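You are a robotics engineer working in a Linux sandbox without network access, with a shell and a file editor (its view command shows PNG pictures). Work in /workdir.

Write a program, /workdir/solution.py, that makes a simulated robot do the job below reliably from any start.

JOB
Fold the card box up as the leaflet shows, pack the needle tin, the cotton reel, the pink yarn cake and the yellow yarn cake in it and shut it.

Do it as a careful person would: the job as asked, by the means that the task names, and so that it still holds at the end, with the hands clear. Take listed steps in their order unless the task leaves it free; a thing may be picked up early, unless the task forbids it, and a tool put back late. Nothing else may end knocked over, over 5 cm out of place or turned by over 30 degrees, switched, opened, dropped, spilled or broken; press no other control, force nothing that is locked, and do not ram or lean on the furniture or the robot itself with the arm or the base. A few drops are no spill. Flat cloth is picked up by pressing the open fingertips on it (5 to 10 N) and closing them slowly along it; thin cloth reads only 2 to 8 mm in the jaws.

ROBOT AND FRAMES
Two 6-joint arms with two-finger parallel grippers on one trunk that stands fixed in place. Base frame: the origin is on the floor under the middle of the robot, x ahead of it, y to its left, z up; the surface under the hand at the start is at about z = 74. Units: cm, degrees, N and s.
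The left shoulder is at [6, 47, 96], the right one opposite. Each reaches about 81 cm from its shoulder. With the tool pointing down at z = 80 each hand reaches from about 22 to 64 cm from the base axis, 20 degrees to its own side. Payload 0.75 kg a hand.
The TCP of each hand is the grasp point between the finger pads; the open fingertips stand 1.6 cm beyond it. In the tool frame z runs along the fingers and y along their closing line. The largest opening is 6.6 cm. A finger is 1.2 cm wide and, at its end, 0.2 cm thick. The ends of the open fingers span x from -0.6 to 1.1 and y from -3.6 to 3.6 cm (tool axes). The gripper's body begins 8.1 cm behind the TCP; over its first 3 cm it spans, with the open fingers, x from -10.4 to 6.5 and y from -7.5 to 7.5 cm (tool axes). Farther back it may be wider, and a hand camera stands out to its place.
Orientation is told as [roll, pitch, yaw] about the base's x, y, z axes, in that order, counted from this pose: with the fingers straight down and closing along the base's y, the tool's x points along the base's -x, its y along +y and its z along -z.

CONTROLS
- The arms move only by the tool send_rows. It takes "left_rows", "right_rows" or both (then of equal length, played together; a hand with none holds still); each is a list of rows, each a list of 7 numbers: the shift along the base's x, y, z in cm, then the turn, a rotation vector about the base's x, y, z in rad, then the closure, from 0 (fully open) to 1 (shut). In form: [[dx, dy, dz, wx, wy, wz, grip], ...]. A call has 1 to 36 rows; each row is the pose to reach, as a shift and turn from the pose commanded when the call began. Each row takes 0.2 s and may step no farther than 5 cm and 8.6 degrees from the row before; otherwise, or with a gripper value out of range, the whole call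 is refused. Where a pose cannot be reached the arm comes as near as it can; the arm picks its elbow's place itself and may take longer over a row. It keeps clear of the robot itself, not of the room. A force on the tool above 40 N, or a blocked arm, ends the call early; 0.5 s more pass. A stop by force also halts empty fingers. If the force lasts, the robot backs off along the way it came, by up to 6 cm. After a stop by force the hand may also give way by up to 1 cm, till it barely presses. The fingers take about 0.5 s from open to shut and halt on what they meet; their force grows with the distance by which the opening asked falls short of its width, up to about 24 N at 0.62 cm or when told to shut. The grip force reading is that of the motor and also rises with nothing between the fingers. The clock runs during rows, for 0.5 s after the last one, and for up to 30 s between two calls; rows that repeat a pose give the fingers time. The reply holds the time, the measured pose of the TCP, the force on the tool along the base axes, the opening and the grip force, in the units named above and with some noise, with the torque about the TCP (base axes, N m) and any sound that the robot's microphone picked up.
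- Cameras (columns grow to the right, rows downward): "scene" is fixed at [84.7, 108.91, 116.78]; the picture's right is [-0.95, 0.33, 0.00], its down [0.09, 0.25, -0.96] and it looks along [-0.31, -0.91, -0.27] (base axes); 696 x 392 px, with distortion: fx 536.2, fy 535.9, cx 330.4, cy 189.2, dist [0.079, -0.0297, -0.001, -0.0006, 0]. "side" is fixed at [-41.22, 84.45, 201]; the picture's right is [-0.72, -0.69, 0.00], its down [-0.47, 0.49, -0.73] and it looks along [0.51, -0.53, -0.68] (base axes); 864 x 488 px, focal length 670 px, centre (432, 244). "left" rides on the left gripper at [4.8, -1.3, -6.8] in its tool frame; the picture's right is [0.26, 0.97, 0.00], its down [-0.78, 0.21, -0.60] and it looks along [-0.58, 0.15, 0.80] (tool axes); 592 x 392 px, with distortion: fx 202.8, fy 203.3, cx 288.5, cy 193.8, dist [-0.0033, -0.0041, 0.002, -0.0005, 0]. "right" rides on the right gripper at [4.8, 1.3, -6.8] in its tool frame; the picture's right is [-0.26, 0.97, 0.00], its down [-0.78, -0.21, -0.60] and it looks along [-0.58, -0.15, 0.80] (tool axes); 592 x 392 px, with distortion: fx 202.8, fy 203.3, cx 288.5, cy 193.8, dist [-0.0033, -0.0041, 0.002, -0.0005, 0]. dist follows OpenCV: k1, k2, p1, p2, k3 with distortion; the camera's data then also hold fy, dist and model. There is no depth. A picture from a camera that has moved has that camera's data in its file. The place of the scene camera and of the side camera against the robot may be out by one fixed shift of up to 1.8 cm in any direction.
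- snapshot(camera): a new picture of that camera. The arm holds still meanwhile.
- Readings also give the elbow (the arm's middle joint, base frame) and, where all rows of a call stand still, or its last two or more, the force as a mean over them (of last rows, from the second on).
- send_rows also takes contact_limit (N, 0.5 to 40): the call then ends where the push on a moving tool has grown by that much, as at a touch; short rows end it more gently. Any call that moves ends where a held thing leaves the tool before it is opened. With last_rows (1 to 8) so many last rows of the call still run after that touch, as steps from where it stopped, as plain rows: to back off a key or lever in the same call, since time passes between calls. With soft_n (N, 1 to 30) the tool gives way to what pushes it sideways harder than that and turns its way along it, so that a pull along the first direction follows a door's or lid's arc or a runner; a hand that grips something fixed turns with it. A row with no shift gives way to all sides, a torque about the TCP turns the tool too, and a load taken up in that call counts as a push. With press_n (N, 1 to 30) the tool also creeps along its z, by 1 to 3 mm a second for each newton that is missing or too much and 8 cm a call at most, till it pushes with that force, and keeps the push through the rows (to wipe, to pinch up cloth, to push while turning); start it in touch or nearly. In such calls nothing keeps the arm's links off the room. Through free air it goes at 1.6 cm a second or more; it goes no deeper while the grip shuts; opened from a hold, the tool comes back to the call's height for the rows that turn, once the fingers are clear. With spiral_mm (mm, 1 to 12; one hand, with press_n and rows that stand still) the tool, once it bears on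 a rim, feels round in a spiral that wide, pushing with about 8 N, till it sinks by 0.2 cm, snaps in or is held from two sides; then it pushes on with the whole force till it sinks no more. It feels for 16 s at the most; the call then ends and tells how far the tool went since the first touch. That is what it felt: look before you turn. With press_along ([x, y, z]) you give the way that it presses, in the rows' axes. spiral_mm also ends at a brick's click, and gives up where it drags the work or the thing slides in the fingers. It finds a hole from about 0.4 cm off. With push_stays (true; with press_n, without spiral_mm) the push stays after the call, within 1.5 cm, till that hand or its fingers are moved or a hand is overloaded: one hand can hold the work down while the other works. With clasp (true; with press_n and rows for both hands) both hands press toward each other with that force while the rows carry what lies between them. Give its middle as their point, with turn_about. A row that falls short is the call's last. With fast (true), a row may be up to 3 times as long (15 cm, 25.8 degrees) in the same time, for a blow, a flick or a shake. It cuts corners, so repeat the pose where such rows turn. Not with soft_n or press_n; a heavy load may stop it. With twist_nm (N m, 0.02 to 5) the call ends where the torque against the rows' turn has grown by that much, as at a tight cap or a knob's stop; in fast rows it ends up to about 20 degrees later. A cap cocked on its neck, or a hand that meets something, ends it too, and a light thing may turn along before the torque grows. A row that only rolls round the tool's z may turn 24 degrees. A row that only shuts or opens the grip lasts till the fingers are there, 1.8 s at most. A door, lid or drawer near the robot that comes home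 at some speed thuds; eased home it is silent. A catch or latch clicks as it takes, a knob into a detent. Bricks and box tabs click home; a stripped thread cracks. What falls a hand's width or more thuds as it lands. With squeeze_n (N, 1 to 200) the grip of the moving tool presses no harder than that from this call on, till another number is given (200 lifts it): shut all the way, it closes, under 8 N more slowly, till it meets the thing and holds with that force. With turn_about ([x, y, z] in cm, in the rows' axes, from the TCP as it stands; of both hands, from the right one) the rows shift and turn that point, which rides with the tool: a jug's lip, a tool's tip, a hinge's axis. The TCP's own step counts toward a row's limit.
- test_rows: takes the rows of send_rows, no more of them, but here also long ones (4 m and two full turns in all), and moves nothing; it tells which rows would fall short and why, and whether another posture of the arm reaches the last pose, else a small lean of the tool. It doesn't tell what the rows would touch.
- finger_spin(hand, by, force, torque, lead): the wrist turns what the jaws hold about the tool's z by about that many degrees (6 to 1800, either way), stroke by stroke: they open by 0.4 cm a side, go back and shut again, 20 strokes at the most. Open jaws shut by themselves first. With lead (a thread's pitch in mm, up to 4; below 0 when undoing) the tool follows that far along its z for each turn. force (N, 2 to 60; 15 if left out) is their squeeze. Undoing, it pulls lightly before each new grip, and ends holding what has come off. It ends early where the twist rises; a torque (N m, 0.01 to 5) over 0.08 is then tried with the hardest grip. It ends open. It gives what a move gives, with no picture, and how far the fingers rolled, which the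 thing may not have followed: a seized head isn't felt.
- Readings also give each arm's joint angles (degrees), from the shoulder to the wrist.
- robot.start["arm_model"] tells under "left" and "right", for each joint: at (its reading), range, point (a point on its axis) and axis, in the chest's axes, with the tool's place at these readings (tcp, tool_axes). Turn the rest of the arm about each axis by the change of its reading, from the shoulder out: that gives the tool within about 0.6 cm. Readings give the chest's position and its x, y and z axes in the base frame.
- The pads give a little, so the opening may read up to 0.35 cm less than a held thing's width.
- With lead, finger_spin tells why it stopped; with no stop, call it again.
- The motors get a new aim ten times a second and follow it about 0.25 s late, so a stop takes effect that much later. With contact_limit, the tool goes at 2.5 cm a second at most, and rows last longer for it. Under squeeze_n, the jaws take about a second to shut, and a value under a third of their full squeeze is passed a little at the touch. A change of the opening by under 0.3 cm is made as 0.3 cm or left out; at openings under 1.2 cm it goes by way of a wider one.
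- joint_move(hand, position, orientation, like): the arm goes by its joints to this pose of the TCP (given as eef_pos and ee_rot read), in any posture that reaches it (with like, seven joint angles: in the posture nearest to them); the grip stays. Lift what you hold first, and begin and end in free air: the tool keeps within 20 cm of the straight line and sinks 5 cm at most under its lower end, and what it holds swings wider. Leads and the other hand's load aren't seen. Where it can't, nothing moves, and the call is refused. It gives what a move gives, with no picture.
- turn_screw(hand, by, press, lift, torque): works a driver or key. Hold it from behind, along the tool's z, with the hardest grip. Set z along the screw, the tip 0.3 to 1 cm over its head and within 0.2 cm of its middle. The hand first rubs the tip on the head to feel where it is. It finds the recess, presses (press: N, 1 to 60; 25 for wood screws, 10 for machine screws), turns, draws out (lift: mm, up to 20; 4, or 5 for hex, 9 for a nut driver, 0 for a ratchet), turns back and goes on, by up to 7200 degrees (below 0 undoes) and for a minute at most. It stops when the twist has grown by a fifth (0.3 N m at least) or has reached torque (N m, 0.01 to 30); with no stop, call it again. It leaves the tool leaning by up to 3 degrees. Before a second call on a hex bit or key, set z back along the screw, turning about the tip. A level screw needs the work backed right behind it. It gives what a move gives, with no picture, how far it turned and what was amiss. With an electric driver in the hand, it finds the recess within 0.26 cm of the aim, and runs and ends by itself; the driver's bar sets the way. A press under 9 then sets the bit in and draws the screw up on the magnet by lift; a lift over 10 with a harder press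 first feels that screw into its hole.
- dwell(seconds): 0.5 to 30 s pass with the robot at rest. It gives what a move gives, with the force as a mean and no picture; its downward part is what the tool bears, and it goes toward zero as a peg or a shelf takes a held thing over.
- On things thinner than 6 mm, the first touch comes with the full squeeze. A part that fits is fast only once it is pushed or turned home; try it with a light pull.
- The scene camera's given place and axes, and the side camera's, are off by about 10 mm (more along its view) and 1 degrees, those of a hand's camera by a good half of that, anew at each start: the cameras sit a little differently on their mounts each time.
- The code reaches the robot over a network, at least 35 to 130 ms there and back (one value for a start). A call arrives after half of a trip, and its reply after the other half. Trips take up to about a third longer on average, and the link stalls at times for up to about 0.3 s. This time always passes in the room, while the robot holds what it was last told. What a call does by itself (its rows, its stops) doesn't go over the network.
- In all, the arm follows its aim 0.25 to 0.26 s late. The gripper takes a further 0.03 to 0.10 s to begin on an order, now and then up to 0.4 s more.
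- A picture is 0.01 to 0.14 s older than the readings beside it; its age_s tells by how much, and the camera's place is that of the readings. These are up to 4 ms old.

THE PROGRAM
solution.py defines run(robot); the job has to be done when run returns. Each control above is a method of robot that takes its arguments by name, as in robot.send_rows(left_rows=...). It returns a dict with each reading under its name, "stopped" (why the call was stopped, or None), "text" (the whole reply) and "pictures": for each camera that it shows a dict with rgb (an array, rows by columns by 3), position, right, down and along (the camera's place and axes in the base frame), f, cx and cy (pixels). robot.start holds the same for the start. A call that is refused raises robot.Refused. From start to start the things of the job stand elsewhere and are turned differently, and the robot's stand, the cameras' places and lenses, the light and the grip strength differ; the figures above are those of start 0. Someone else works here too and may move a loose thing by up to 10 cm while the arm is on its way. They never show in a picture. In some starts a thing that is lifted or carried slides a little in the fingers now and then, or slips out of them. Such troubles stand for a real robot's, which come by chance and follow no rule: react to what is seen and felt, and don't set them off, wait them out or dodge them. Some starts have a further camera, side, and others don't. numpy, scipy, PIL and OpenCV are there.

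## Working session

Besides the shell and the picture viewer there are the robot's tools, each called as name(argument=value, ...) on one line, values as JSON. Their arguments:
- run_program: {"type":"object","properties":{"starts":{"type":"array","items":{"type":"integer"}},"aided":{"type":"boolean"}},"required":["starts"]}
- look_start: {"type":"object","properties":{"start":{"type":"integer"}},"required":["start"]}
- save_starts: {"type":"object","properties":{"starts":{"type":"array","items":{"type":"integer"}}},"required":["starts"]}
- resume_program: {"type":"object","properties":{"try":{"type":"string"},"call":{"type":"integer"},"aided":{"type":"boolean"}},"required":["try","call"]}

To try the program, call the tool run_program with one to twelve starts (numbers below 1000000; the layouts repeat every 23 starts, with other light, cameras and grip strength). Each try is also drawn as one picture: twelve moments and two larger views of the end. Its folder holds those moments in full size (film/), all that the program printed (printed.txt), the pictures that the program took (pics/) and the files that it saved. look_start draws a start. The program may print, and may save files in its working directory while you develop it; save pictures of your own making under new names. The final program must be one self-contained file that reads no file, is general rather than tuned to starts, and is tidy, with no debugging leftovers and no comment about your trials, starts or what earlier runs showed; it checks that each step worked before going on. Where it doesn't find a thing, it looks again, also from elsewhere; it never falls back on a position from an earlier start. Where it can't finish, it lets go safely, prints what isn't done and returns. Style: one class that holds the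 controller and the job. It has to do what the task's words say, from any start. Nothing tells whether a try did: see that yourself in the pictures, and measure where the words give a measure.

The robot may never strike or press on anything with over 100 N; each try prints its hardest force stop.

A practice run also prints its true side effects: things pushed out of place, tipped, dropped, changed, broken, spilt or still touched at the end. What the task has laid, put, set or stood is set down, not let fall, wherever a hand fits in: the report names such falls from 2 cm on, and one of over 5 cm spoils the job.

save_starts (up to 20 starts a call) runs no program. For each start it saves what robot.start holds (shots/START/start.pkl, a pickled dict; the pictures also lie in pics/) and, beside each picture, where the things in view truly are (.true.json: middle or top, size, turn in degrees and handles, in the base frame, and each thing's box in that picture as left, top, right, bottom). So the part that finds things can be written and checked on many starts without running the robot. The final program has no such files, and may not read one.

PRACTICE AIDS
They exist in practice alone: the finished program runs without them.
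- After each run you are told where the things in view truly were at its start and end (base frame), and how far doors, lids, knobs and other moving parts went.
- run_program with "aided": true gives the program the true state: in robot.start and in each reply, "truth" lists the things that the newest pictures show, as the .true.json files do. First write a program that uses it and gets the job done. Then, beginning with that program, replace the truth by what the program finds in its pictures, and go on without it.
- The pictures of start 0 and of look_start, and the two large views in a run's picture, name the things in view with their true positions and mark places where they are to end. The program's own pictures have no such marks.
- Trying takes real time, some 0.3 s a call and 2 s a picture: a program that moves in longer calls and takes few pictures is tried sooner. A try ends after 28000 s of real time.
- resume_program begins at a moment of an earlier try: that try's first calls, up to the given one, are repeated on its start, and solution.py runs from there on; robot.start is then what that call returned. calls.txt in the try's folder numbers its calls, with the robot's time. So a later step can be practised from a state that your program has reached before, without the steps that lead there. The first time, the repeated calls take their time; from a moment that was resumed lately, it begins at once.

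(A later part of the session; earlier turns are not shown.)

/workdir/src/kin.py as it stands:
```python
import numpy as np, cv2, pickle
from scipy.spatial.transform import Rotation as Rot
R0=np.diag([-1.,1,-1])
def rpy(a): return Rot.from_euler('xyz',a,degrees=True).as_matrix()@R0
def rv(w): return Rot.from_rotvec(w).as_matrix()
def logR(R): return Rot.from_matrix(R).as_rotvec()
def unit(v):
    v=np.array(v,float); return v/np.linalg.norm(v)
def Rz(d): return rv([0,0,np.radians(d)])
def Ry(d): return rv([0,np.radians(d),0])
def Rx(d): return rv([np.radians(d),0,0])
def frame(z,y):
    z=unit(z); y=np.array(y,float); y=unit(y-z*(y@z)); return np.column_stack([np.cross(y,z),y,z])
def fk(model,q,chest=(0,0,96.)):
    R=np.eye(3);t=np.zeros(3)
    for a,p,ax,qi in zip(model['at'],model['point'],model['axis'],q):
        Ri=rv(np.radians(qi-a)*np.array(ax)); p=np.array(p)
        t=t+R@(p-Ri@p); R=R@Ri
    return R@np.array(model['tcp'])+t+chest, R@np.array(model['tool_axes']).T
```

```bash
cd /workdir; cat >> src/kin.py <<'E'

SIDE={'left':1,'right':-1}
L1=np.hypot(5.95,30);A1=np.degrees(np.arctan2(5.95,30))
def fk6(h,q):
    """q: six joint angles (reading without the fixed third)."""
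    s=-SIDE[h]
    B=Rz(s*q[0]);U=B@Ry(q[1]);F=U@Ry(q[2])
    e=np.array([6,47*SIDE[h],96.])+U@[5.95,0,30];w=e+F@[0,0,30]
    R=F@Rz(s*q[3])@Ry(q[4])@Rz(s*q[5])
    return w+R[:,2]*19.98,R,e,w
def ik6(h,p,R,flip=False):
    s=-SIDE[h]
    w=np.array(p)-R[:,2]*19.98-[6,47*SIDE[h],96.]
    az=np.degrees(np.arctan2(w[1],w[0]));r=np.hypot(w[0],w[1]);d=np.hypot(r,w[2])
    c=(d*d-L1*L1-900)/(60*L1)
    if abs(c)>1: return None
    b=np.arccos(c)
    u=np.degrees(np.arctan2(r,w[2])-np.arctan2(30*np.sin(b),L1+30*np.cos(b)))
    q2=u-A1;q4=np.degrees(b)+A1
    M=(Rz(az)@Ry(q2+q4)).T@R
    q6=np.degrees(np.arccos(np.clip(M[2,2],-1,1)))
    q5=np.degrees(np.arctan2(M[1,2],M[0,2]));q7=np.degrees(np.arctan2(M[2,1],-M[2,0]))
    if flip: q6=-q6;q5=(q5+360)%360-180;q7=(q7+360)%360-180
    return np.array([s*az,q2,q4,s*q5,q6,s*q7])
LO=np.array([-175,-104,2,-175,-105,-175]);HI=np.array([175,70,178,175,126,175])
def margin(h,p,R):
    q=ik6(h,p,R)
    if q is None: return -99
    return min((q-LO).min(),(HI-q).min())
E
cat > src/ctl.py <<'E'

class Ctl:
    def __init__(s,robot):
        s.robot=robot;s.r=robot.start;s.n=0
        s.P={h:np.array(s.r[h+'_eef_pos']) for h in SIDE}
        s.R={h:rpy(s.r[h+'_ee_rot']) for h in SIDE}
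        s.G={h:1-s.r[h+'_opening']/6.6 for h in SIDE}
        s.T={}
        s.take(s.r)
    def take(s,r):
        if 'left_eef_pos' in r: s.r=r
        for t in r.get('truth',[]): s.T[t['name']]=t
        s.last=r
    def pos(s,h): return np.array(s.r[h+'_eef_pos'])
    def rot(s,h): return rpy(s.r[h+'_ee_rot'])
    def sync(s,h): s.P[h]=s.pos(h);s.R[h]=s.rot(h)
    def path(s,ways,step=3.,turn=6.,hold=1,**kw):
        """ways: {hand:[(p,R,g),...]} equal lengths; None keeps."""
        cur={h:(s.P[h],s.R[h],s.G[h]) for h in ways};rows={h:[] for h in ways}
        for i in range(len(next(iter(ways.values())))):
            nxt={h:tuple(c if v is None else v for c,v in zip(cur[h],ways[h][i])) for h in ways}
            k=1
            for h in ways:
                k=max(k,int(np.ceil(np.linalg.norm(np.array(nxt[h][0])-cur[h][0])/step)),int(np.ceil(np.degrees(np.linalg.norm(logR(nxt[h][1]@cur[h][1].T)))/turn)))
            for h in ways:
                w=logR(nxt[h][1]@cur[h][1].T)
                for j in range(1,k+1):
                    f=j/k
                    rows[h].append((cur[h][0]+(np.array(nxt[h][0])-cur[h][0])*f,rv(w*f)@cur[h][1],cur[h][2]+(nxt[h][2]-cur[h][2])*f))
            cur={h:(np.array(v[0],float),v[1],v[2]) for h,v in nxt.items()}
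        for h in ways: rows[h]+=[rows[h][-1]]*hold
        n=len(rows[h])
        for a in range(0,n,36):
            args={h+'_rows':[[*map(float,p-s.P[h]),*map(float,logR(R@s.R[h].T)),float(np.clip(g,0,1))] for p,R,g in rows[h][a:a+36]] for h in ways}
            r=s.robot.send_rows(**args,**kw);s.take(r)
            for h in ways: s.P[h],s.R[h],s.G[h]=rows[h][a:a+36][-1]
            odd=[l for l in r['text'].split('\n') if not l.startswith(('time_s','left_','right_','chest','left joints allow','right joints allow'))]
            if odd: print('  !!',odd)
            if r['stopped'] or 'out of reach' in r['text']:
                for h in ways: s.sync(h)
                return False
        return True
    def go(s,h,p=None,R=None,g=None,**kw): return s.path({h:[(p,R,g)]},**kw)
    def snap(s,c,tag=''):
        r=s.robot.snapshot(camera=c);s.take(r)
        pickle.dump(dict(pic=r['pictures'][c],r={k:v for k,v in s.r.items() if k!='pictures'},truth=r.get('truth'),cam=c,P=dict(s.P),R=dict(s.R)),open(f'snap{s.n:02d}{tag}.pkl','wb'));s.n+=1
        return r['pictures'][c]
    def state(s,tag=''):
        T={t['name']:t for t in s.last.get('truth',[])}
        ab={'front wall':'F','wall top':'T','inner wall':'I','left side':'SL','right side':'SR','left front ear':'eFL','right front ear':'eFR','left back ear':'eBL','right back ear':'eBR','back wall':'B','lid':'L','left lid wing':'WL','right lid wing':'WR','lid flap':'Fl'}
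        b=T.get('card box')
        print(f"[{s.r['time_s']:.1f}] {tag}",(b['centre'],b['yaw'],b['tilt']) if b else '',' '.join(f"{a}={T['card box '+n]['now']:.0f}" for n,a in ab.items() if 'card box '+n in T))
    def arm(s,h):
        print('     ',h,'cmd',np.round(s.P[h],2),'err',np.round(s.pos(h)-s.P[h],2),'rot',np.round(np.degrees(logR(s.rot(h)@s.R[h].T)),1),'F',s.r.get(h+'_mean force',s.r[h+'_force']),'open',s.r[h+'_opening'],s.r[h+'_grip_force'])
E
cat > mk.sh <<'E'
#!/bin/bash
cat src/kin.py src/ctl.py "$@" > solution.py
E
chmod +x mk.sh
python3 - <<'E'
import sys; sys.path.insert(0,'/workdir/src')
from kin import *
np.set_printoptions(precision=2,suppress=True)
print(ik6('right',[54.64,-4.73,87.68],rpy([-0.1,-19.5,0])),ik6('left',[34.73, 6.3, 98.87],rpy([1.1,.8,-.3])))
print(fk6('right',[-18.2, -32.6, 130.7, 26.2, 36.7, -33.5]))
E
cat > src/e1.py <<'E'
def run(robot):
    c=Ctl(robot)
    # camera straight down needs the tool pitched by 37 degrees
    c.go('left',[30,35,105],rpy([0,0,0]));c.state()
    for h,poses in (('right',[([36,-12,98],[0,20,0]),([34,-22,86],[0,25,0]),([38,-12,84],[0,20,0]),([44,-22,84],[0,10,0]),([36,-2,88],[15,10,0]),([40,-14,90],[20,0,30]),([40,-14,90],[0,0,60]),([40,-14,90],[30,0,90]),([40,-14,90],[30,-20,-30]),([60,-12,92],[0,-40,0]),([66,-16,90],[0,-45,0]),([64,-5,90],[20,-45,0])]),
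                    ('left',[([34,10,96],[0,20,0]),([36,16,84],[0,20,0]),([42,14,84],[0,10,0]),([38,4,86],[-15,10,0]),([38,4,88],[-30,0,-60]),([38,4,88],[-30,0,-90]),([38,-4,88],[-30,-20,30])])):
        for p,a in poses:
            R=rpy(a)
            if margin(h,p,R)<3: print('skip',p,a,ik6(h,p,R));continue
            c.go(h,p,R,hold=2);c.state();c.arm(h);c.snap(h);c.state()
        c.go(h,[30,35*SIDE[h],105],rpy([0,0,0]))
    c.snap('side');c.state()
E
./mk.sh src/e1.py
```

```text
[ 45.23  66.01  16.8  -13.87  83.45  45.17] [54.78 30.35 59.72  0.01 91.29 54.47]
(array([ 38.9 , -52.27, 107.39]), array([[-0.64, -0.02,  0.76],
       [ 0.  ,  1.  ,  0.03],
       [-0.76,  0.02, -0.64]]), array([ -4.59, -43.52, 124.48]), array([ 23.62, -52.79, 120.25]))
```

run_program(starts=[0], aided=true)

```text
start 0: the program ran to its end; ended at 57 s after 40 calls; force stops 0; side effects: none; picture: runs/004_start0/film.png
truly, at the start (base frame, cm): card box middle [43.7, -12.0, 74.1], turned 3.0 degrees; needle tin middle [60.7, -34.7, 74.9], turned 4.0 degrees; card box inside top [43.7, -11.8, 74.3], turned 3.0 degrees; cotton reel middle [46.2, -46.2, 75.1], turned 86.0 degrees; pink yarn cake middle [65.2, 21.0, 75.2], turned 3.0 degrees; yellow yarn cake middle [64.8, 30.6, 75.2], turned 90.0 degrees; card box front wall middle [44.4, -23.3, 74.1], turned to -0.0 degrees (shut 90.0, open 0.0); card box wall top middle [44.6, -26.3, 74.1], turned to -0.0 degrees (shut 90.0, open 0.0); card box left front ear middle [33.6, -23.9, 74.1], turned to -0.0 degrees (shut 90.0, open 0.0); card box inner wall middle [44.7, -29.2, 74.1], turned to -0.0 degrees (shut 90.0, open 0.0); card box left lid wing middle [32.6, 9.9, 74.1], turned to 0.0 degrees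 (shut 90.0, open 0.0); card box left side middle [32.9, -12.6, 74.1], turned to -0.0 degrees (shut 90.0, open 0.0); card box left back ear middle [32.3, -1.4, 74.1], turned to 0.0 degrees (shut 90.0, open 0.0); card box lid middle [42.4, 10.1, 74.1], turned to 0.0 degrees (shut 90.0, open 0.0); card box right front ear middle [55.2, -22.6, 74.1], turned to -0.0 degrees (shut 90.0, open 0.0); card box back wall middle [43.1, -0.7, 74.1], turned to -0.0 degrees (shut 90.0, open 0.0)
truly, at the end (base frame, cm): card box middle [43.7, -12.0, 74.1], turned 3.0 degrees; needle tin middle [60.7, -34.7, 74.9], turned 4.0 degrees; card box inside top [43.7, -11.8, 74.3], turned 3.0 degrees; cotton reel middle [46.2, -46.2, 75.1], turned 86.0 degrees; pink yarn cake middle [65.2, 21.0, 75.2], turned 3.0 degrees; yellow yarn cake middle [64.8, 30.6, 75.2], turned 90.0 degrees; card box left front ear middle [33.6, -23.9, 74.1], turned to -0.0 degrees (shut 90.0, open 0.0); card box inner wall middle [44.7, -29.2, 74.1], turned to -0.0 degrees (shut 90.0, open 0.0); card box wall top middle [44.6, -26.3, 74.1], turned to -0.0 degrees (shut 90.0, open 0.0); card box front wall middle [44.4, -23.3, 74.1], turned to -0.0 degrees (shut 90.0, open 0.0); card box lid flap middle [41.8, 20.4, 74.1], turned to 0.0 degrees (shut 90.0, open 0.0); card box left side middle [32.9, -12.6, 74.1], turned to -0.0 degrees (shut 90.0, open 0.0); card box left lid wing middle [32.6, 9.9, 74.1], turned to 0.0 degrees (shut 90.0, open 0.0); card box lid middle [42.4, 10.1, 74.1], turned to 0.0 degrees (shut 90.0, open 0.0); card box right front ear middle [55.2, -22.6, 74.1], turned to -0.0 degrees (shut 90.0, open 0.0)
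truly, parts that move: card box front wall turns from 90 (shut) to 0 (open) degrees: -0 at the start, -0 to -0 on the way, -0 at the end; card box wall top turns from 90 (shut) to 0 (open) degrees: -0 at the start, -0 to -0 on the way, -0 at the end; card box left front ear turns from 90 (shut) to 0 (open) degrees: -0 at the start, -0 to -0 on the way, -0 at the end; card box inner wall turns from 90 (shut) to 0 (open) degrees: -0 at the start, -0 to -0 on the way, -0 at the end; card box left lid wing turns from 90 (shut) to 0 (open) degrees: 0 at the start, 0 to 0 on the way, 0 at the end; card box left side turns from 90 (shut) to 0 (open) degrees: -0 at the start, -0 to -0 on the way, -0 at the end; card box left back ear turns from 90 (shut) to 0 (open) degrees: 0 at the start, 0 to 0 on the way, 0 at the end; card box lid turns from 90 (shut) to 0 (open) degrees: 0 at the start, 0 to 0 on the way, 0 at the end
F=-0 T=-0 I=-0 SL=-0 SR=-0 eFR=-0 eBR=0 B=-0 WR=0
[30.3]  ([43.7, -12.0, 74.1], 3.0, 0) F=-0 T=-0 I=-0 SL=-0 SR=-0 eFR=-0 eBR=0 B=-0 WR=0
      right cmd [ 66. -16.  90.] err [-0.35 -0.07 -0.63] rot [-0.   0.6  0.4] F [-12.3, -8.4, 1.03] open 6.6 0.1
[30.3]  ([43.7, -12.0, 74.1], 3.0, 0) F=-0 T=-0 I=-0 SL=-0 SR=-0 eFR=-0 eBR=0 B=-0 WR=0
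[32.2]  ([43.7, -12.0, 74.1], 3.0, 0) F=-0 T=-0 I=-0 SR=-0 eFR=-0 eBR=0 B=-0 L=0 WR=0
      right cmd [64. -5. 90.] err [ 0.02 -0.38 -0.86] rot [-0.4  0.6 -0.2] F [-13.94, -11.16, 1.23] open 6.6 0.2
[32.2]  ([43.7, -12.0, 74.1], 3.0, 0) F=-0 T=-0 I=-0 SR=-0 eFR=-0 eBR=0 B=-0 L=0 WR=0
[39.2]  ([43.7, -12.0, 74.1], 3.0, 0) I=-0 SL=-0 eFL=-0 eBL=0 eBR=0 B=-0 L=0 WL=0 WR=0 Fl=0
      left cmd [34. 10. 96.] err [0.17 0.31 0.33] rot [-0.2 -0.3  0.4] F [-9.02, 10.41, -2.8] open 6.6 0.0
[39.2]  ([43.7, -12.0, 74.1], 3.0, 0) I=-0 SL=-0 eFL=-0 eBL=0 eBR=0 B=-0 L=0 WL=0 WR=0 Fl=0
[41.3]  ([43.7, -12.0, 74.1], 3.0, 0) SL=-0 SR=-0 eFL=-0 eBL=0 eBR=0 B=-0 L=0 WL=0 WR=0 Fl=0
      left cmd [36. 16. 84.] err [-0.1  -0.21  0.93] rot [-0.8 -0.6  0.6] F [0.9, -1.9, 3.34] open 6.6 0.0
[41.3]  ([43.7, -12.0, 74.1], 3.0, 0) SL=-0 SR=-0 eFL=-0 eBL=0 eBR=0 B=-0 L=0 WL=0 WR=0 Fl=0
[43.0]  ([43.7, -12.0, 74.1], 3.0, 0) SL=-0 SR=-0 eFL=-0 eBL=0 eBR=0 B=-0 L=0 WL=0 WR=0 Fl=0
      left cmd [42. 14. 84.] err [-0.55  0.16  0.35] rot [-0.4  0.4 -0.3] F [-10.04, 8.17, 0.97] open 6.6 0.0
[43.0]  ([43.7, -12.0, 74.1], 3.0, 0) SL=-0 SR=-0 eFL=-0 eBL=0 eBR=0 B=-0 L=0 WL=0 WR=0 Fl=0
[44.9]  ([43.7, -12.0, 74.1], 3.0, 0) F=-0 SL=-0 SR=-0 eBL=0 eBR=0 B=-0 L=0 WL=0 WR=0 Fl=0
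      left cmd [38.  4. 86.] err [-0.29  0.57 -0.25] rot [0.5 0.3 0.2] F [-6.29, 7.4, -0.89] open 6.6 0.0
[44.9]  ([43.7, -12.0, 74.1], 3.0, 0) F=-0 SL=-0 SR=-0 eBL=0 eBR=0 B=-0 L=0 WL=0 WR=0 Fl=0
[48.3]  ([43.7, -12.0, 74.1], 3.0, 0) F=-0 SL=-0 SR=-0 eBL=0 eBR=0 B=-0 L=0 WL=0 WR=0 Fl=0
      left cmd [38.  4. 88.] err [-0.38  0.09  0.09] rot [0.2 1.6 0.5] F [-13.67, 10.97, 0.02] open 6.6 0.0
[48.3]  ([43.7, -12.0, 74.1], 3.0, 0) F=-0 SL=-0 SR=-0 eBL=0 eBR=0 B=-0 L=0 WL=0 WR=0 Fl=0
skip [38, 4, 88] [-30, 0, -90] None
[52.6]  ([43.7, -12.0, 74.1], 3.0, 0) F=-0 SL=-0 SR=-0 eFL=-0 eBL=0 eBR=0 B=-0 L=0 WL=0 WR=0
      left cmd [38. -4. 88.] err [-0.04  0.5  -0.16] rot [ 0.7 -0.5 -0.2] F [-4.9, 12.13, 1.37] open 6.6 0.1
[52.6]  ([43.7, -12.0, 74.1], 3.0, 0) F=-0 SL=-0 SR=-0 eFL=-0 eBL=0 eBR=0 B=-0 L=0 WL=0 WR=0
[56.5]  ([43.7, -12.0, 74.1], 3.0, 0) F=-0 T=-0 I=-0 SL=-0 eFL=-0 eFR=-0 L=0 WL=0 Fl=0
```

```bash
cd /workdir; grep -v "^\[" runs/004_start0/printed.txt; cat > mont.py <<'E'
import sys,cv2,numpy as np,glob,pickle
# usage: mont.py out cols scale files...
out,cols,sc=sys.argv[1],int(sys.argv[2]),float(sys.argv[3])
ims=[]
for f in sys.argv[4:]:
    if f.endswith('.pkl'):
        d=pickle.load(open(f,'rb'));im=d['pic']['rgb'][:,:,::-1];hand=d['cam'] in('left','right')
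    else: im=cv2.imread(f);hand=f.endswith(('_left.png','_right.png'))
    if hand: im=im[::-1,::-1]
    im=cv2.resize(im,(int(592*sc),int(392*sc)) if hand else (int(592*sc),int(592*sc*im.shape[0]/im.shape[1])),interpolation=cv2.INTER_CUBIC if sc>1 else cv2.INTER_AREA)
    o=np.zeros((int(392*sc),int(592*sc),3),np.uint8);o[:im.shape[0]]=im[:o.shape[0]]
    cv2.putText(o,f.split('/')[-1][:-4],(5,15),0,0.5,(0,0,255),1);ims.append(o)
while len(ims)%cols: ims.append(ims[0]*0)
cv2.imwrite(out,np.vstack([np.hstack(ims[i:i+cols]) for i in range(0,len(ims),cols)]))
E
python3 mont.py v/a.png 3 1 runs/004_start0/snap0[0-9].pkl runs/004_start0/snap1[0-1].pkl;python3 mont.py v/b.png 3 1 runs/004_start0/snap1[2-9].pkl
```

```text
      right cmd [ 36. -12.  98.] err [ 0.15 -0.33  0.1 ] rot [-0.3 -0.3 -0.1] F [-8.9, -8.8, -2.74] open 6.6 0.1
      right cmd [ 34. -22.  86.] err [-0.26  0.17 -0.1 ] rot [-0.5 -0.1 -0.4] F [6.26, 5.76, -1.27] open 6.6 0.0
      right cmd [ 38. -12.  84.] err [-0.06 -0.36  0.09] rot [-0.1 -0.1 -0.1] F [-8.65, -8.13, 0.82] open 6.6 0.0
      right cmd [ 44. -22.  84.] err [-0.33 -0.08 -0.75] rot [-0.2  0.7 -0.2] F [10.47, 6.52, -3.81] open 6.6 0.0
      right cmd [36. -2. 88.] err [-0.1  -0.46 -0.18] rot [-0.7 -0.2  0. ] F [-7.84, -9.96, 0.66] open 6.6 0.1
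      right cmd [ 40. -14.  90.] err [-0.19  0.02 -0.61] rot [-0.3  1.  -0.5] F [8.68, 7.13, -1.97] open 6.6 0.0
      right cmd [ 40. -14.  90.] err [-0.08 -0.35  0.  ] rot [ 0.4  1.1 -0.5] F [-7.41, -6.96, -0.65] open 6.6 0.2
      right cmd [ 40. -14.  90.] err [-0.26 -0.03  0.04] rot [-0.3  1.7 -0.4] F [-12.9, -8.41, -0.21] open 6.6 0.0
      right cmd [ 40. -14.  90.] err [ 0.18 -0.18 -0.09] rot [-0.9 -0.4 -0.5] F [5.44, 4.48, -0.82] open 6.6 0.0
      right cmd [ 60. -12.  92.] err [-0.43  0.11 -0.61] rot [0.1 0.2 0.4] F [-10.66, -8.74, 0.06] open 6.6 0.1
      right cmd [ 66. -16.  90.] err [-0.35 -0.07 -0.63] rot [-0.   0.6  0.4] F [-12.3, -8.4, 1.03] open 6.6 0.1
      right cmd [64. -5. 90.] err [ 0.02 -0.38 -0.86] rot [-0.4  0.6 -0.2] F [-13.94, -11.16, 1.23] open 6.6 0.2
      left cmd [34. 10. 96.] err [0.17 0.31 0.33] rot [-0.2 -0.3  0.4] F [-9.02, 10.41, -2.8] open 6.6 0.0
      left cmd [36. 16. 84.] err [-0.1  -0.21  0.93] rot [-0.8 -0.6  0.6] F [0.9, -1.9, 3.34] open 6.6 0.0
      left cmd [42. 14. 84.] err [-0.55  0.16  0.35] rot [-0.4  0.4 -0.3] F [-10.04, 8.17, 0.97] open 6.6 0.0
      left cmd [38.  4. 86.] err [-0.29  0.57 -0.25] rot [0.5 0.3 0.2] F [-6.29, 7.4, -0.89] open 6.6 0.0
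      left cmd [38.  4. 88.] err [-0.38  0.09  0.09] rot [0.2 1.6 0.5] F [-13.67, 10.97, 0.02] open 6.6 0.0
skip [38, 4, 88] [-30, 0, -90] None
      left cmd [38. -4. 88.] err [-0.04  0.5  -0.16] rot [ 0.7 -0.5 -0.2] F [-4.9, 12.13, 1.37] open 6.6 0.1
```

View /workdir/v/a.png

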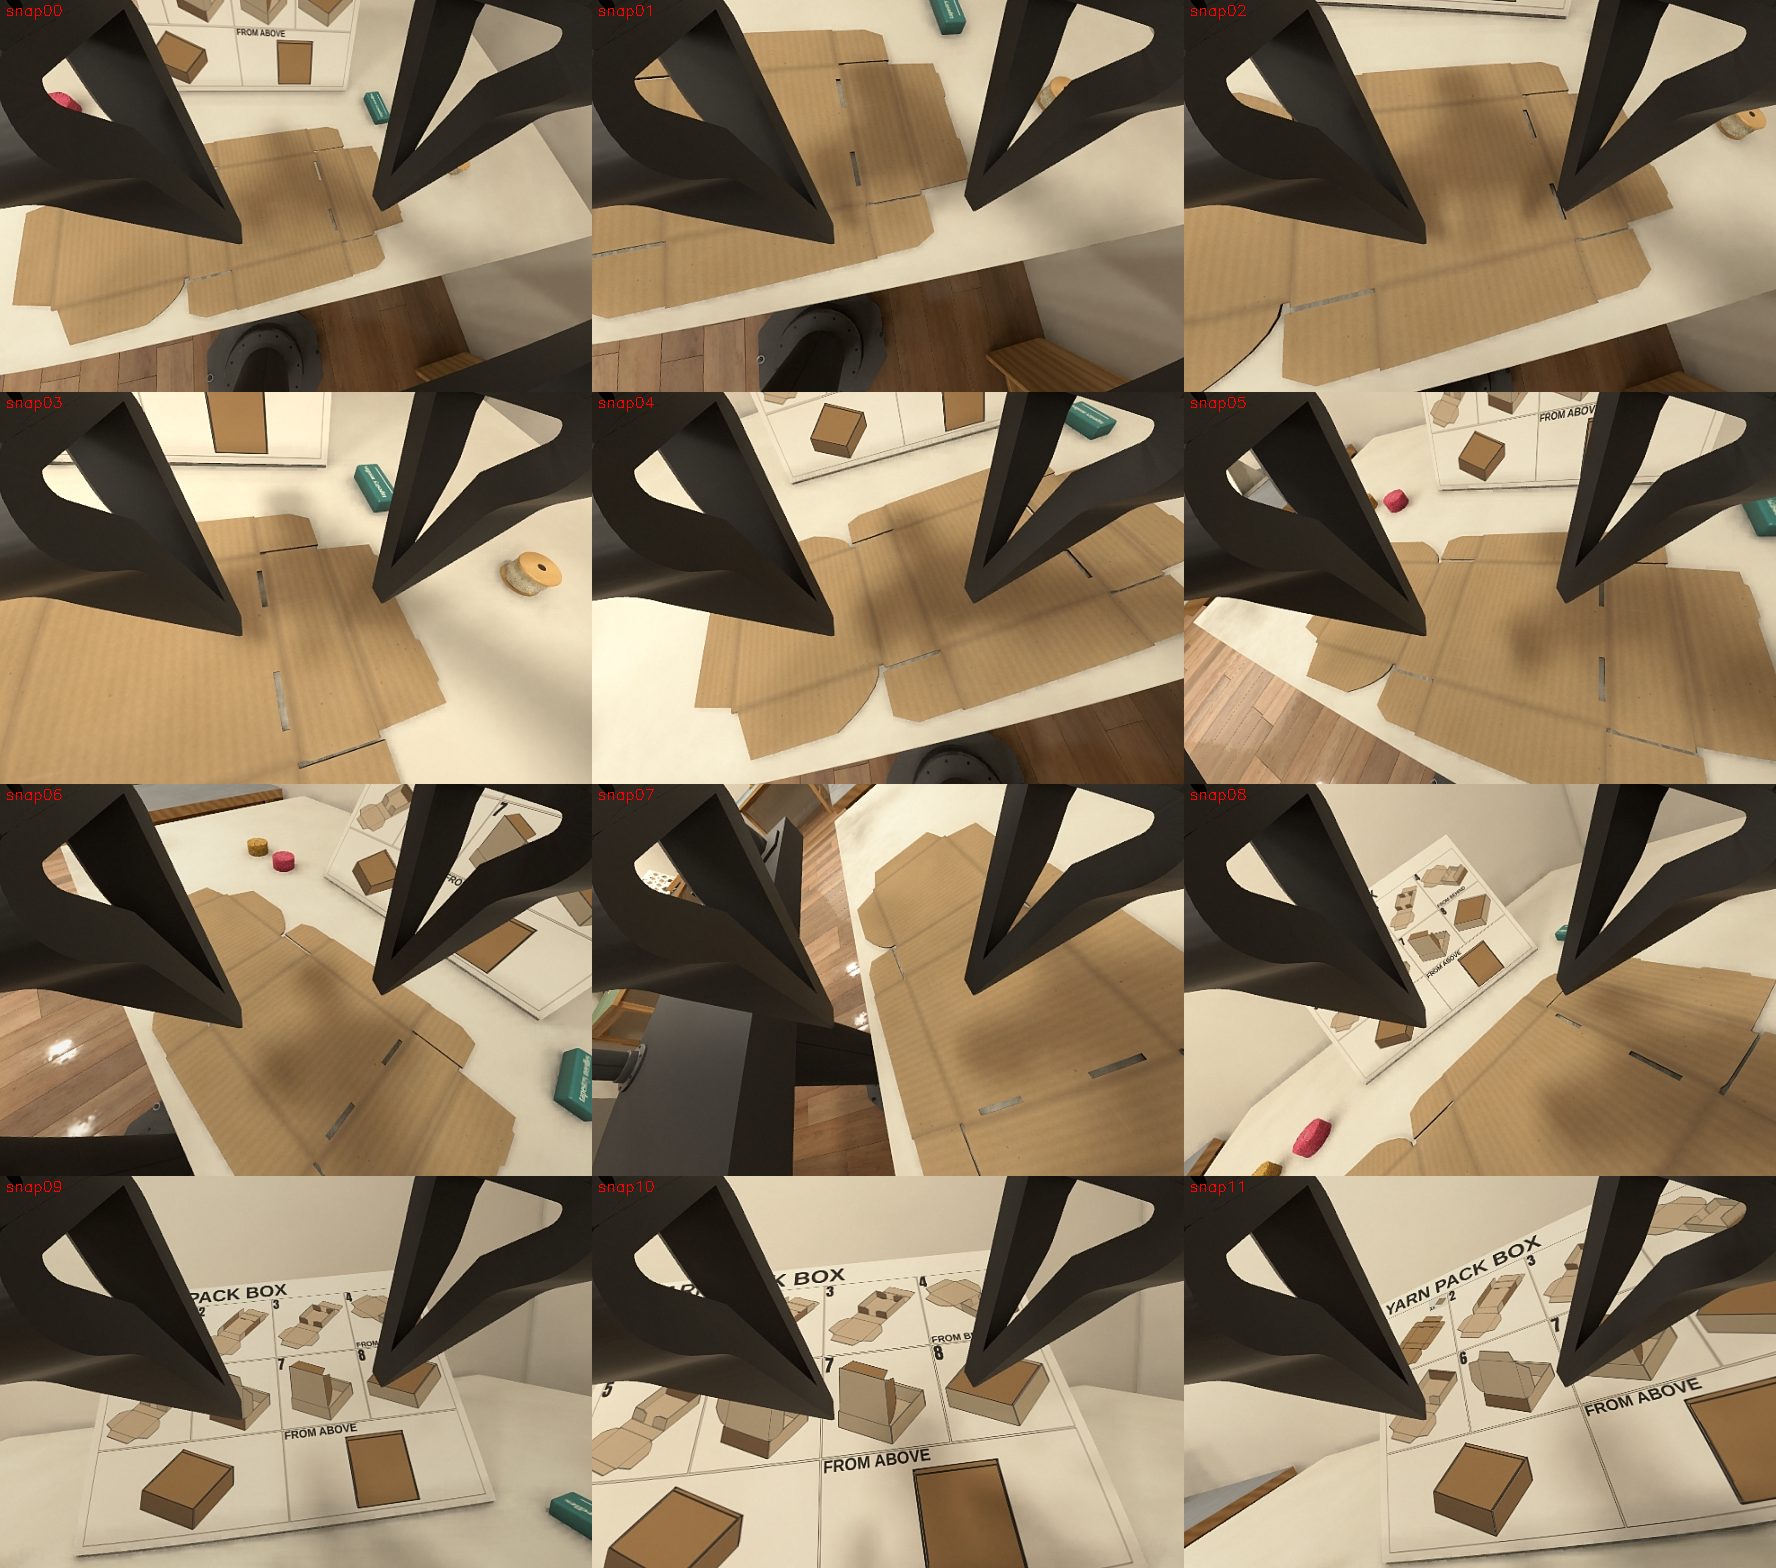

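```bash
cd /workdir; python3 - <<'E'
import pickle,cv2,numpy as np
def g(f): return pickle.load(open(f,'rb'))['pic']['rgb'][::-1,::-1,::-1]
a=g('runs/004_start0/snap10.pkl')[80:330,0:500]
b=g('runs/004_start0/snap11.pkl')[60:310,150:400]
c=cv2.imread('runs/003_start0/pics/010_right.png')[::-1,::-1][0:250,150:400]
d=cv2.imread('runs/003_start0/pics/013_right.png')[::-1,::-1][0:250,150:400]
e=pickle.load(open('shots/5/start.pkl','rb'))['pictures']['scene']['rgb'][60:310,0:250,::-1]
m=np.vstack([np.hstack([a,b]),np.hstack([c,d,e])])
cv2.imwrite('v/a.png',cv2.resize(m,None,fx=2.4,fy=2.4,interpolation=cv2.INTER_CUBIC))
E
```

```text
(no output)
```

View /workdir/v/a.png

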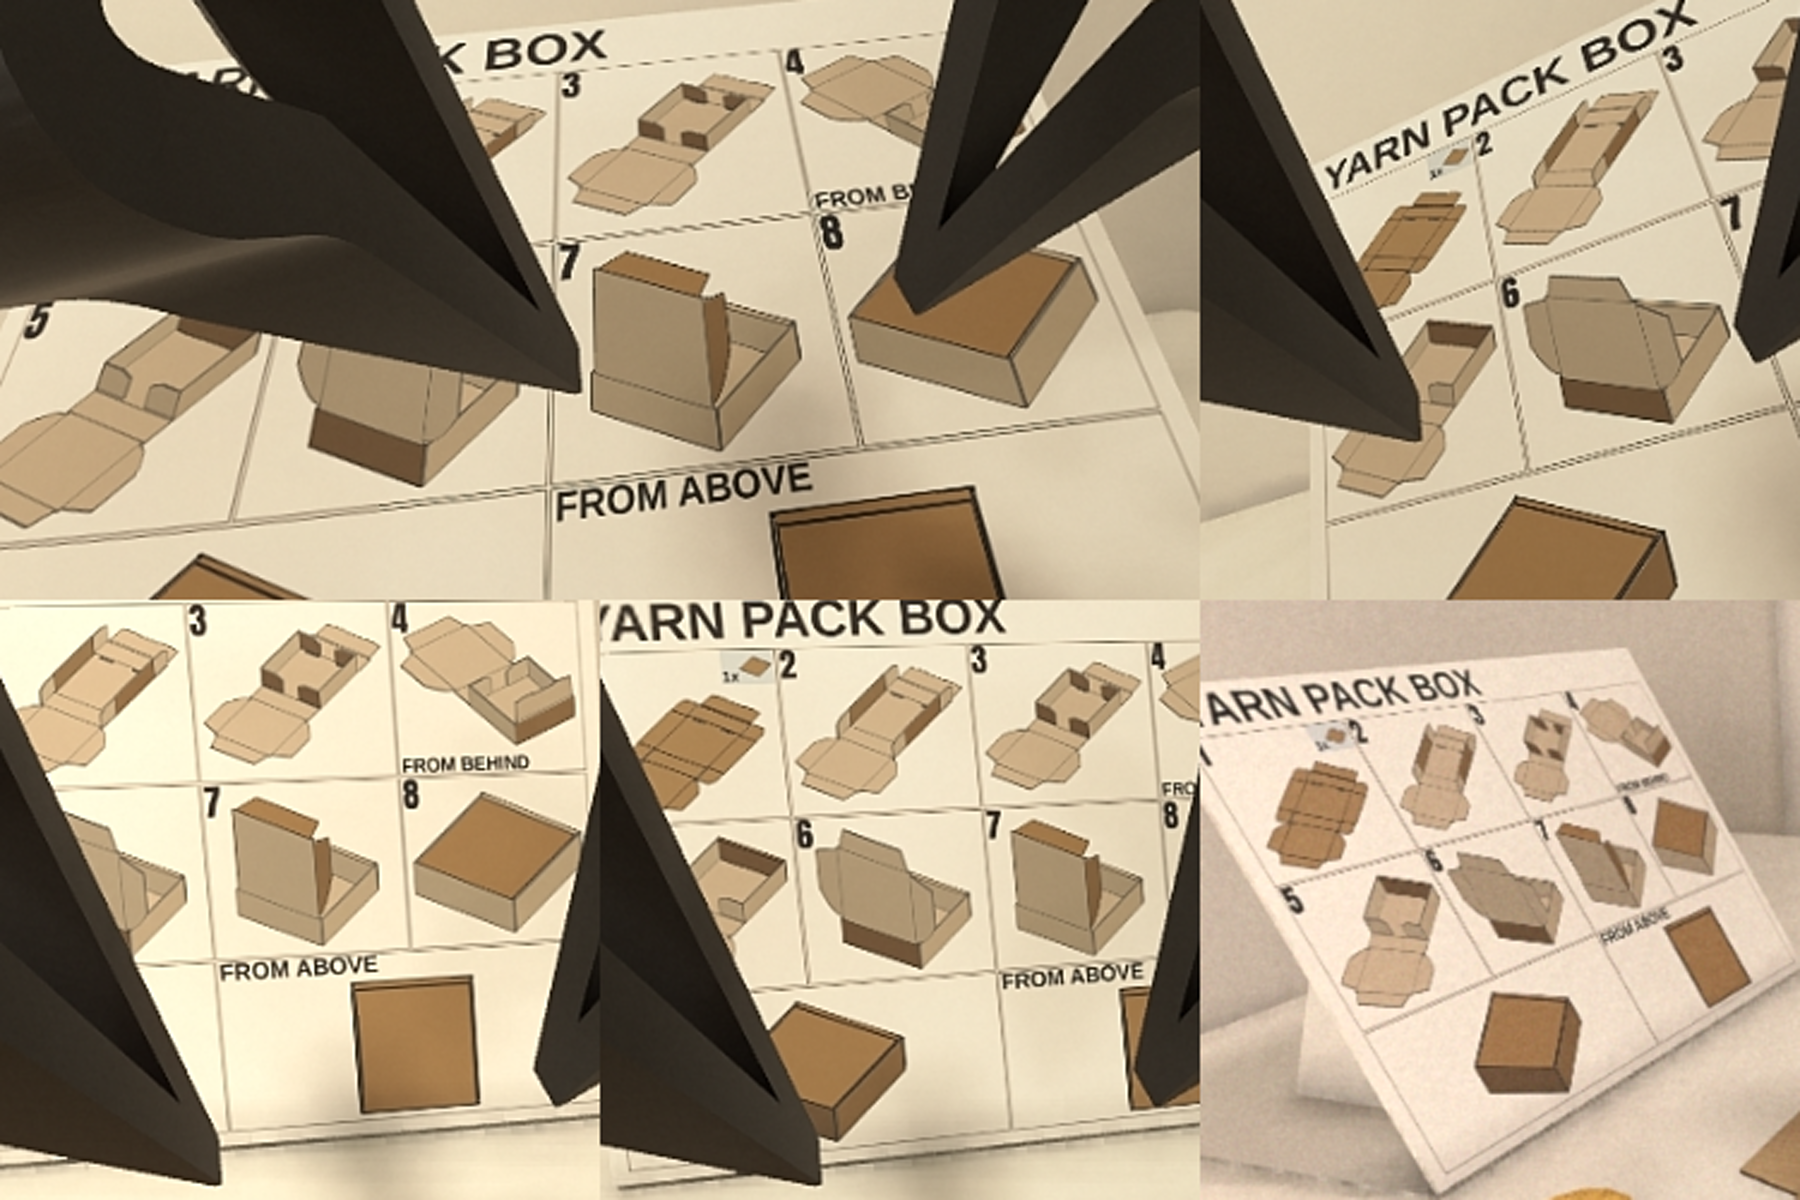

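```bash
cd /workdir; cat > src/cam.py <<'E'

class Cam:
    def __init__(s,pic,R=None,p=None):
        s.rgb=pic['rgb'];s.p=np.array(pic['position'],float) if p is None else p
        if R is None:
            u,_,v=np.linalg.svd(np.column_stack([pic['right'],pic['down'],pic['along']]));R=u@v
        s.R=R;s.f=np.array([pic['f'],pic.get('fy',pic['f'])]);s.c=np.array([pic['cx'],pic['cy']]);s.d=np.array(pic.get('dist',np.zeros(5)),float)
    def px(s,X):
        return s.lens((np.asarray(X,float)-s.p)@s.R)
    def lens(s,Y):
        z=np.maximum(Y[...,2],1e-3);x=Y[...,0]/z;y=Y[...,1]/z
        r=np.minimum(x*x+y*y,4.);k1,k2,p1,p2,k3=s.d;g=1+r*(k1+r*(k2+r*k3))
        return np.stack([x*g+2*p1*x*y+p2*(r+2*x*x),y*g+p1*(r+2*y*y)+2*p2*x*y],-1)*s.f+s.c
    def ray(s,uv):
        K=np.array([[s.f[0],0,s.c[0]],[0,s.f[1],s.c[1]],[0,0,1]])
        n=cv2.undistortPoints(np.asarray(uv,float).reshape(-1,1,2),K,s.d).reshape(-1,2)
        return np.column_stack([n,np.ones(len(n))])@s.R.T
    def on(s,uv,z):
        d=s.ray(uv);return s.p+d*((z-s.p[2])/d[:,2])[:,None]
E
cat > rect.py <<'E'
exec(open('src/kin.py').read());exec(open('src/cam.py').read())
import glob
def top(cam,c,yaw,res=20,z=74.3,xr=(-16,16),yr=(-23,38)):
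    X,Y=np.meshgrid(np.arange(xr[0],xr[1],1/res),np.arange(yr[1],yr[0],-1/res))
    P=np.stack([X,Y,0*X],-1)@Rz(yaw).T+[c[0],c[1],z]
    uv=cam.px(P).astype(np.float32)
    return cv2.remap(cam.rgb,uv[...,0],uv[...,1],cv2.INTER_CUBIC)
if __name__=='__main__':
    ims=[]
    for i in (0,1,2,4,12,13,14,15):
        d=pickle.load(open(f'runs/004_start0/snap{i:02d}.pkl','rb'))
        im=top(Cam(d['pic']),(43.7,-12),3.4,res=12).copy()
        for x in(-13.48,-8.15,8.15,13.48): cv2.line(im,(int((x+16)*12),0),(int((x+16)*12),2000),(0,0,255),1)
        for y in(-19.88,-8.66,8.66,34.67): cv2.line(im,(0,int((38-y)*12)),(2000,int((38-y)*12)),(0,0,255),1)
        ims.append(im)
    cv2.imwrite('v/a.png',np.vstack([np.hstack(ims[:4]),np.hstack(ims[4:])])[:,:,::-1])
E
python3 rect.py
```

```text
(no output)
```

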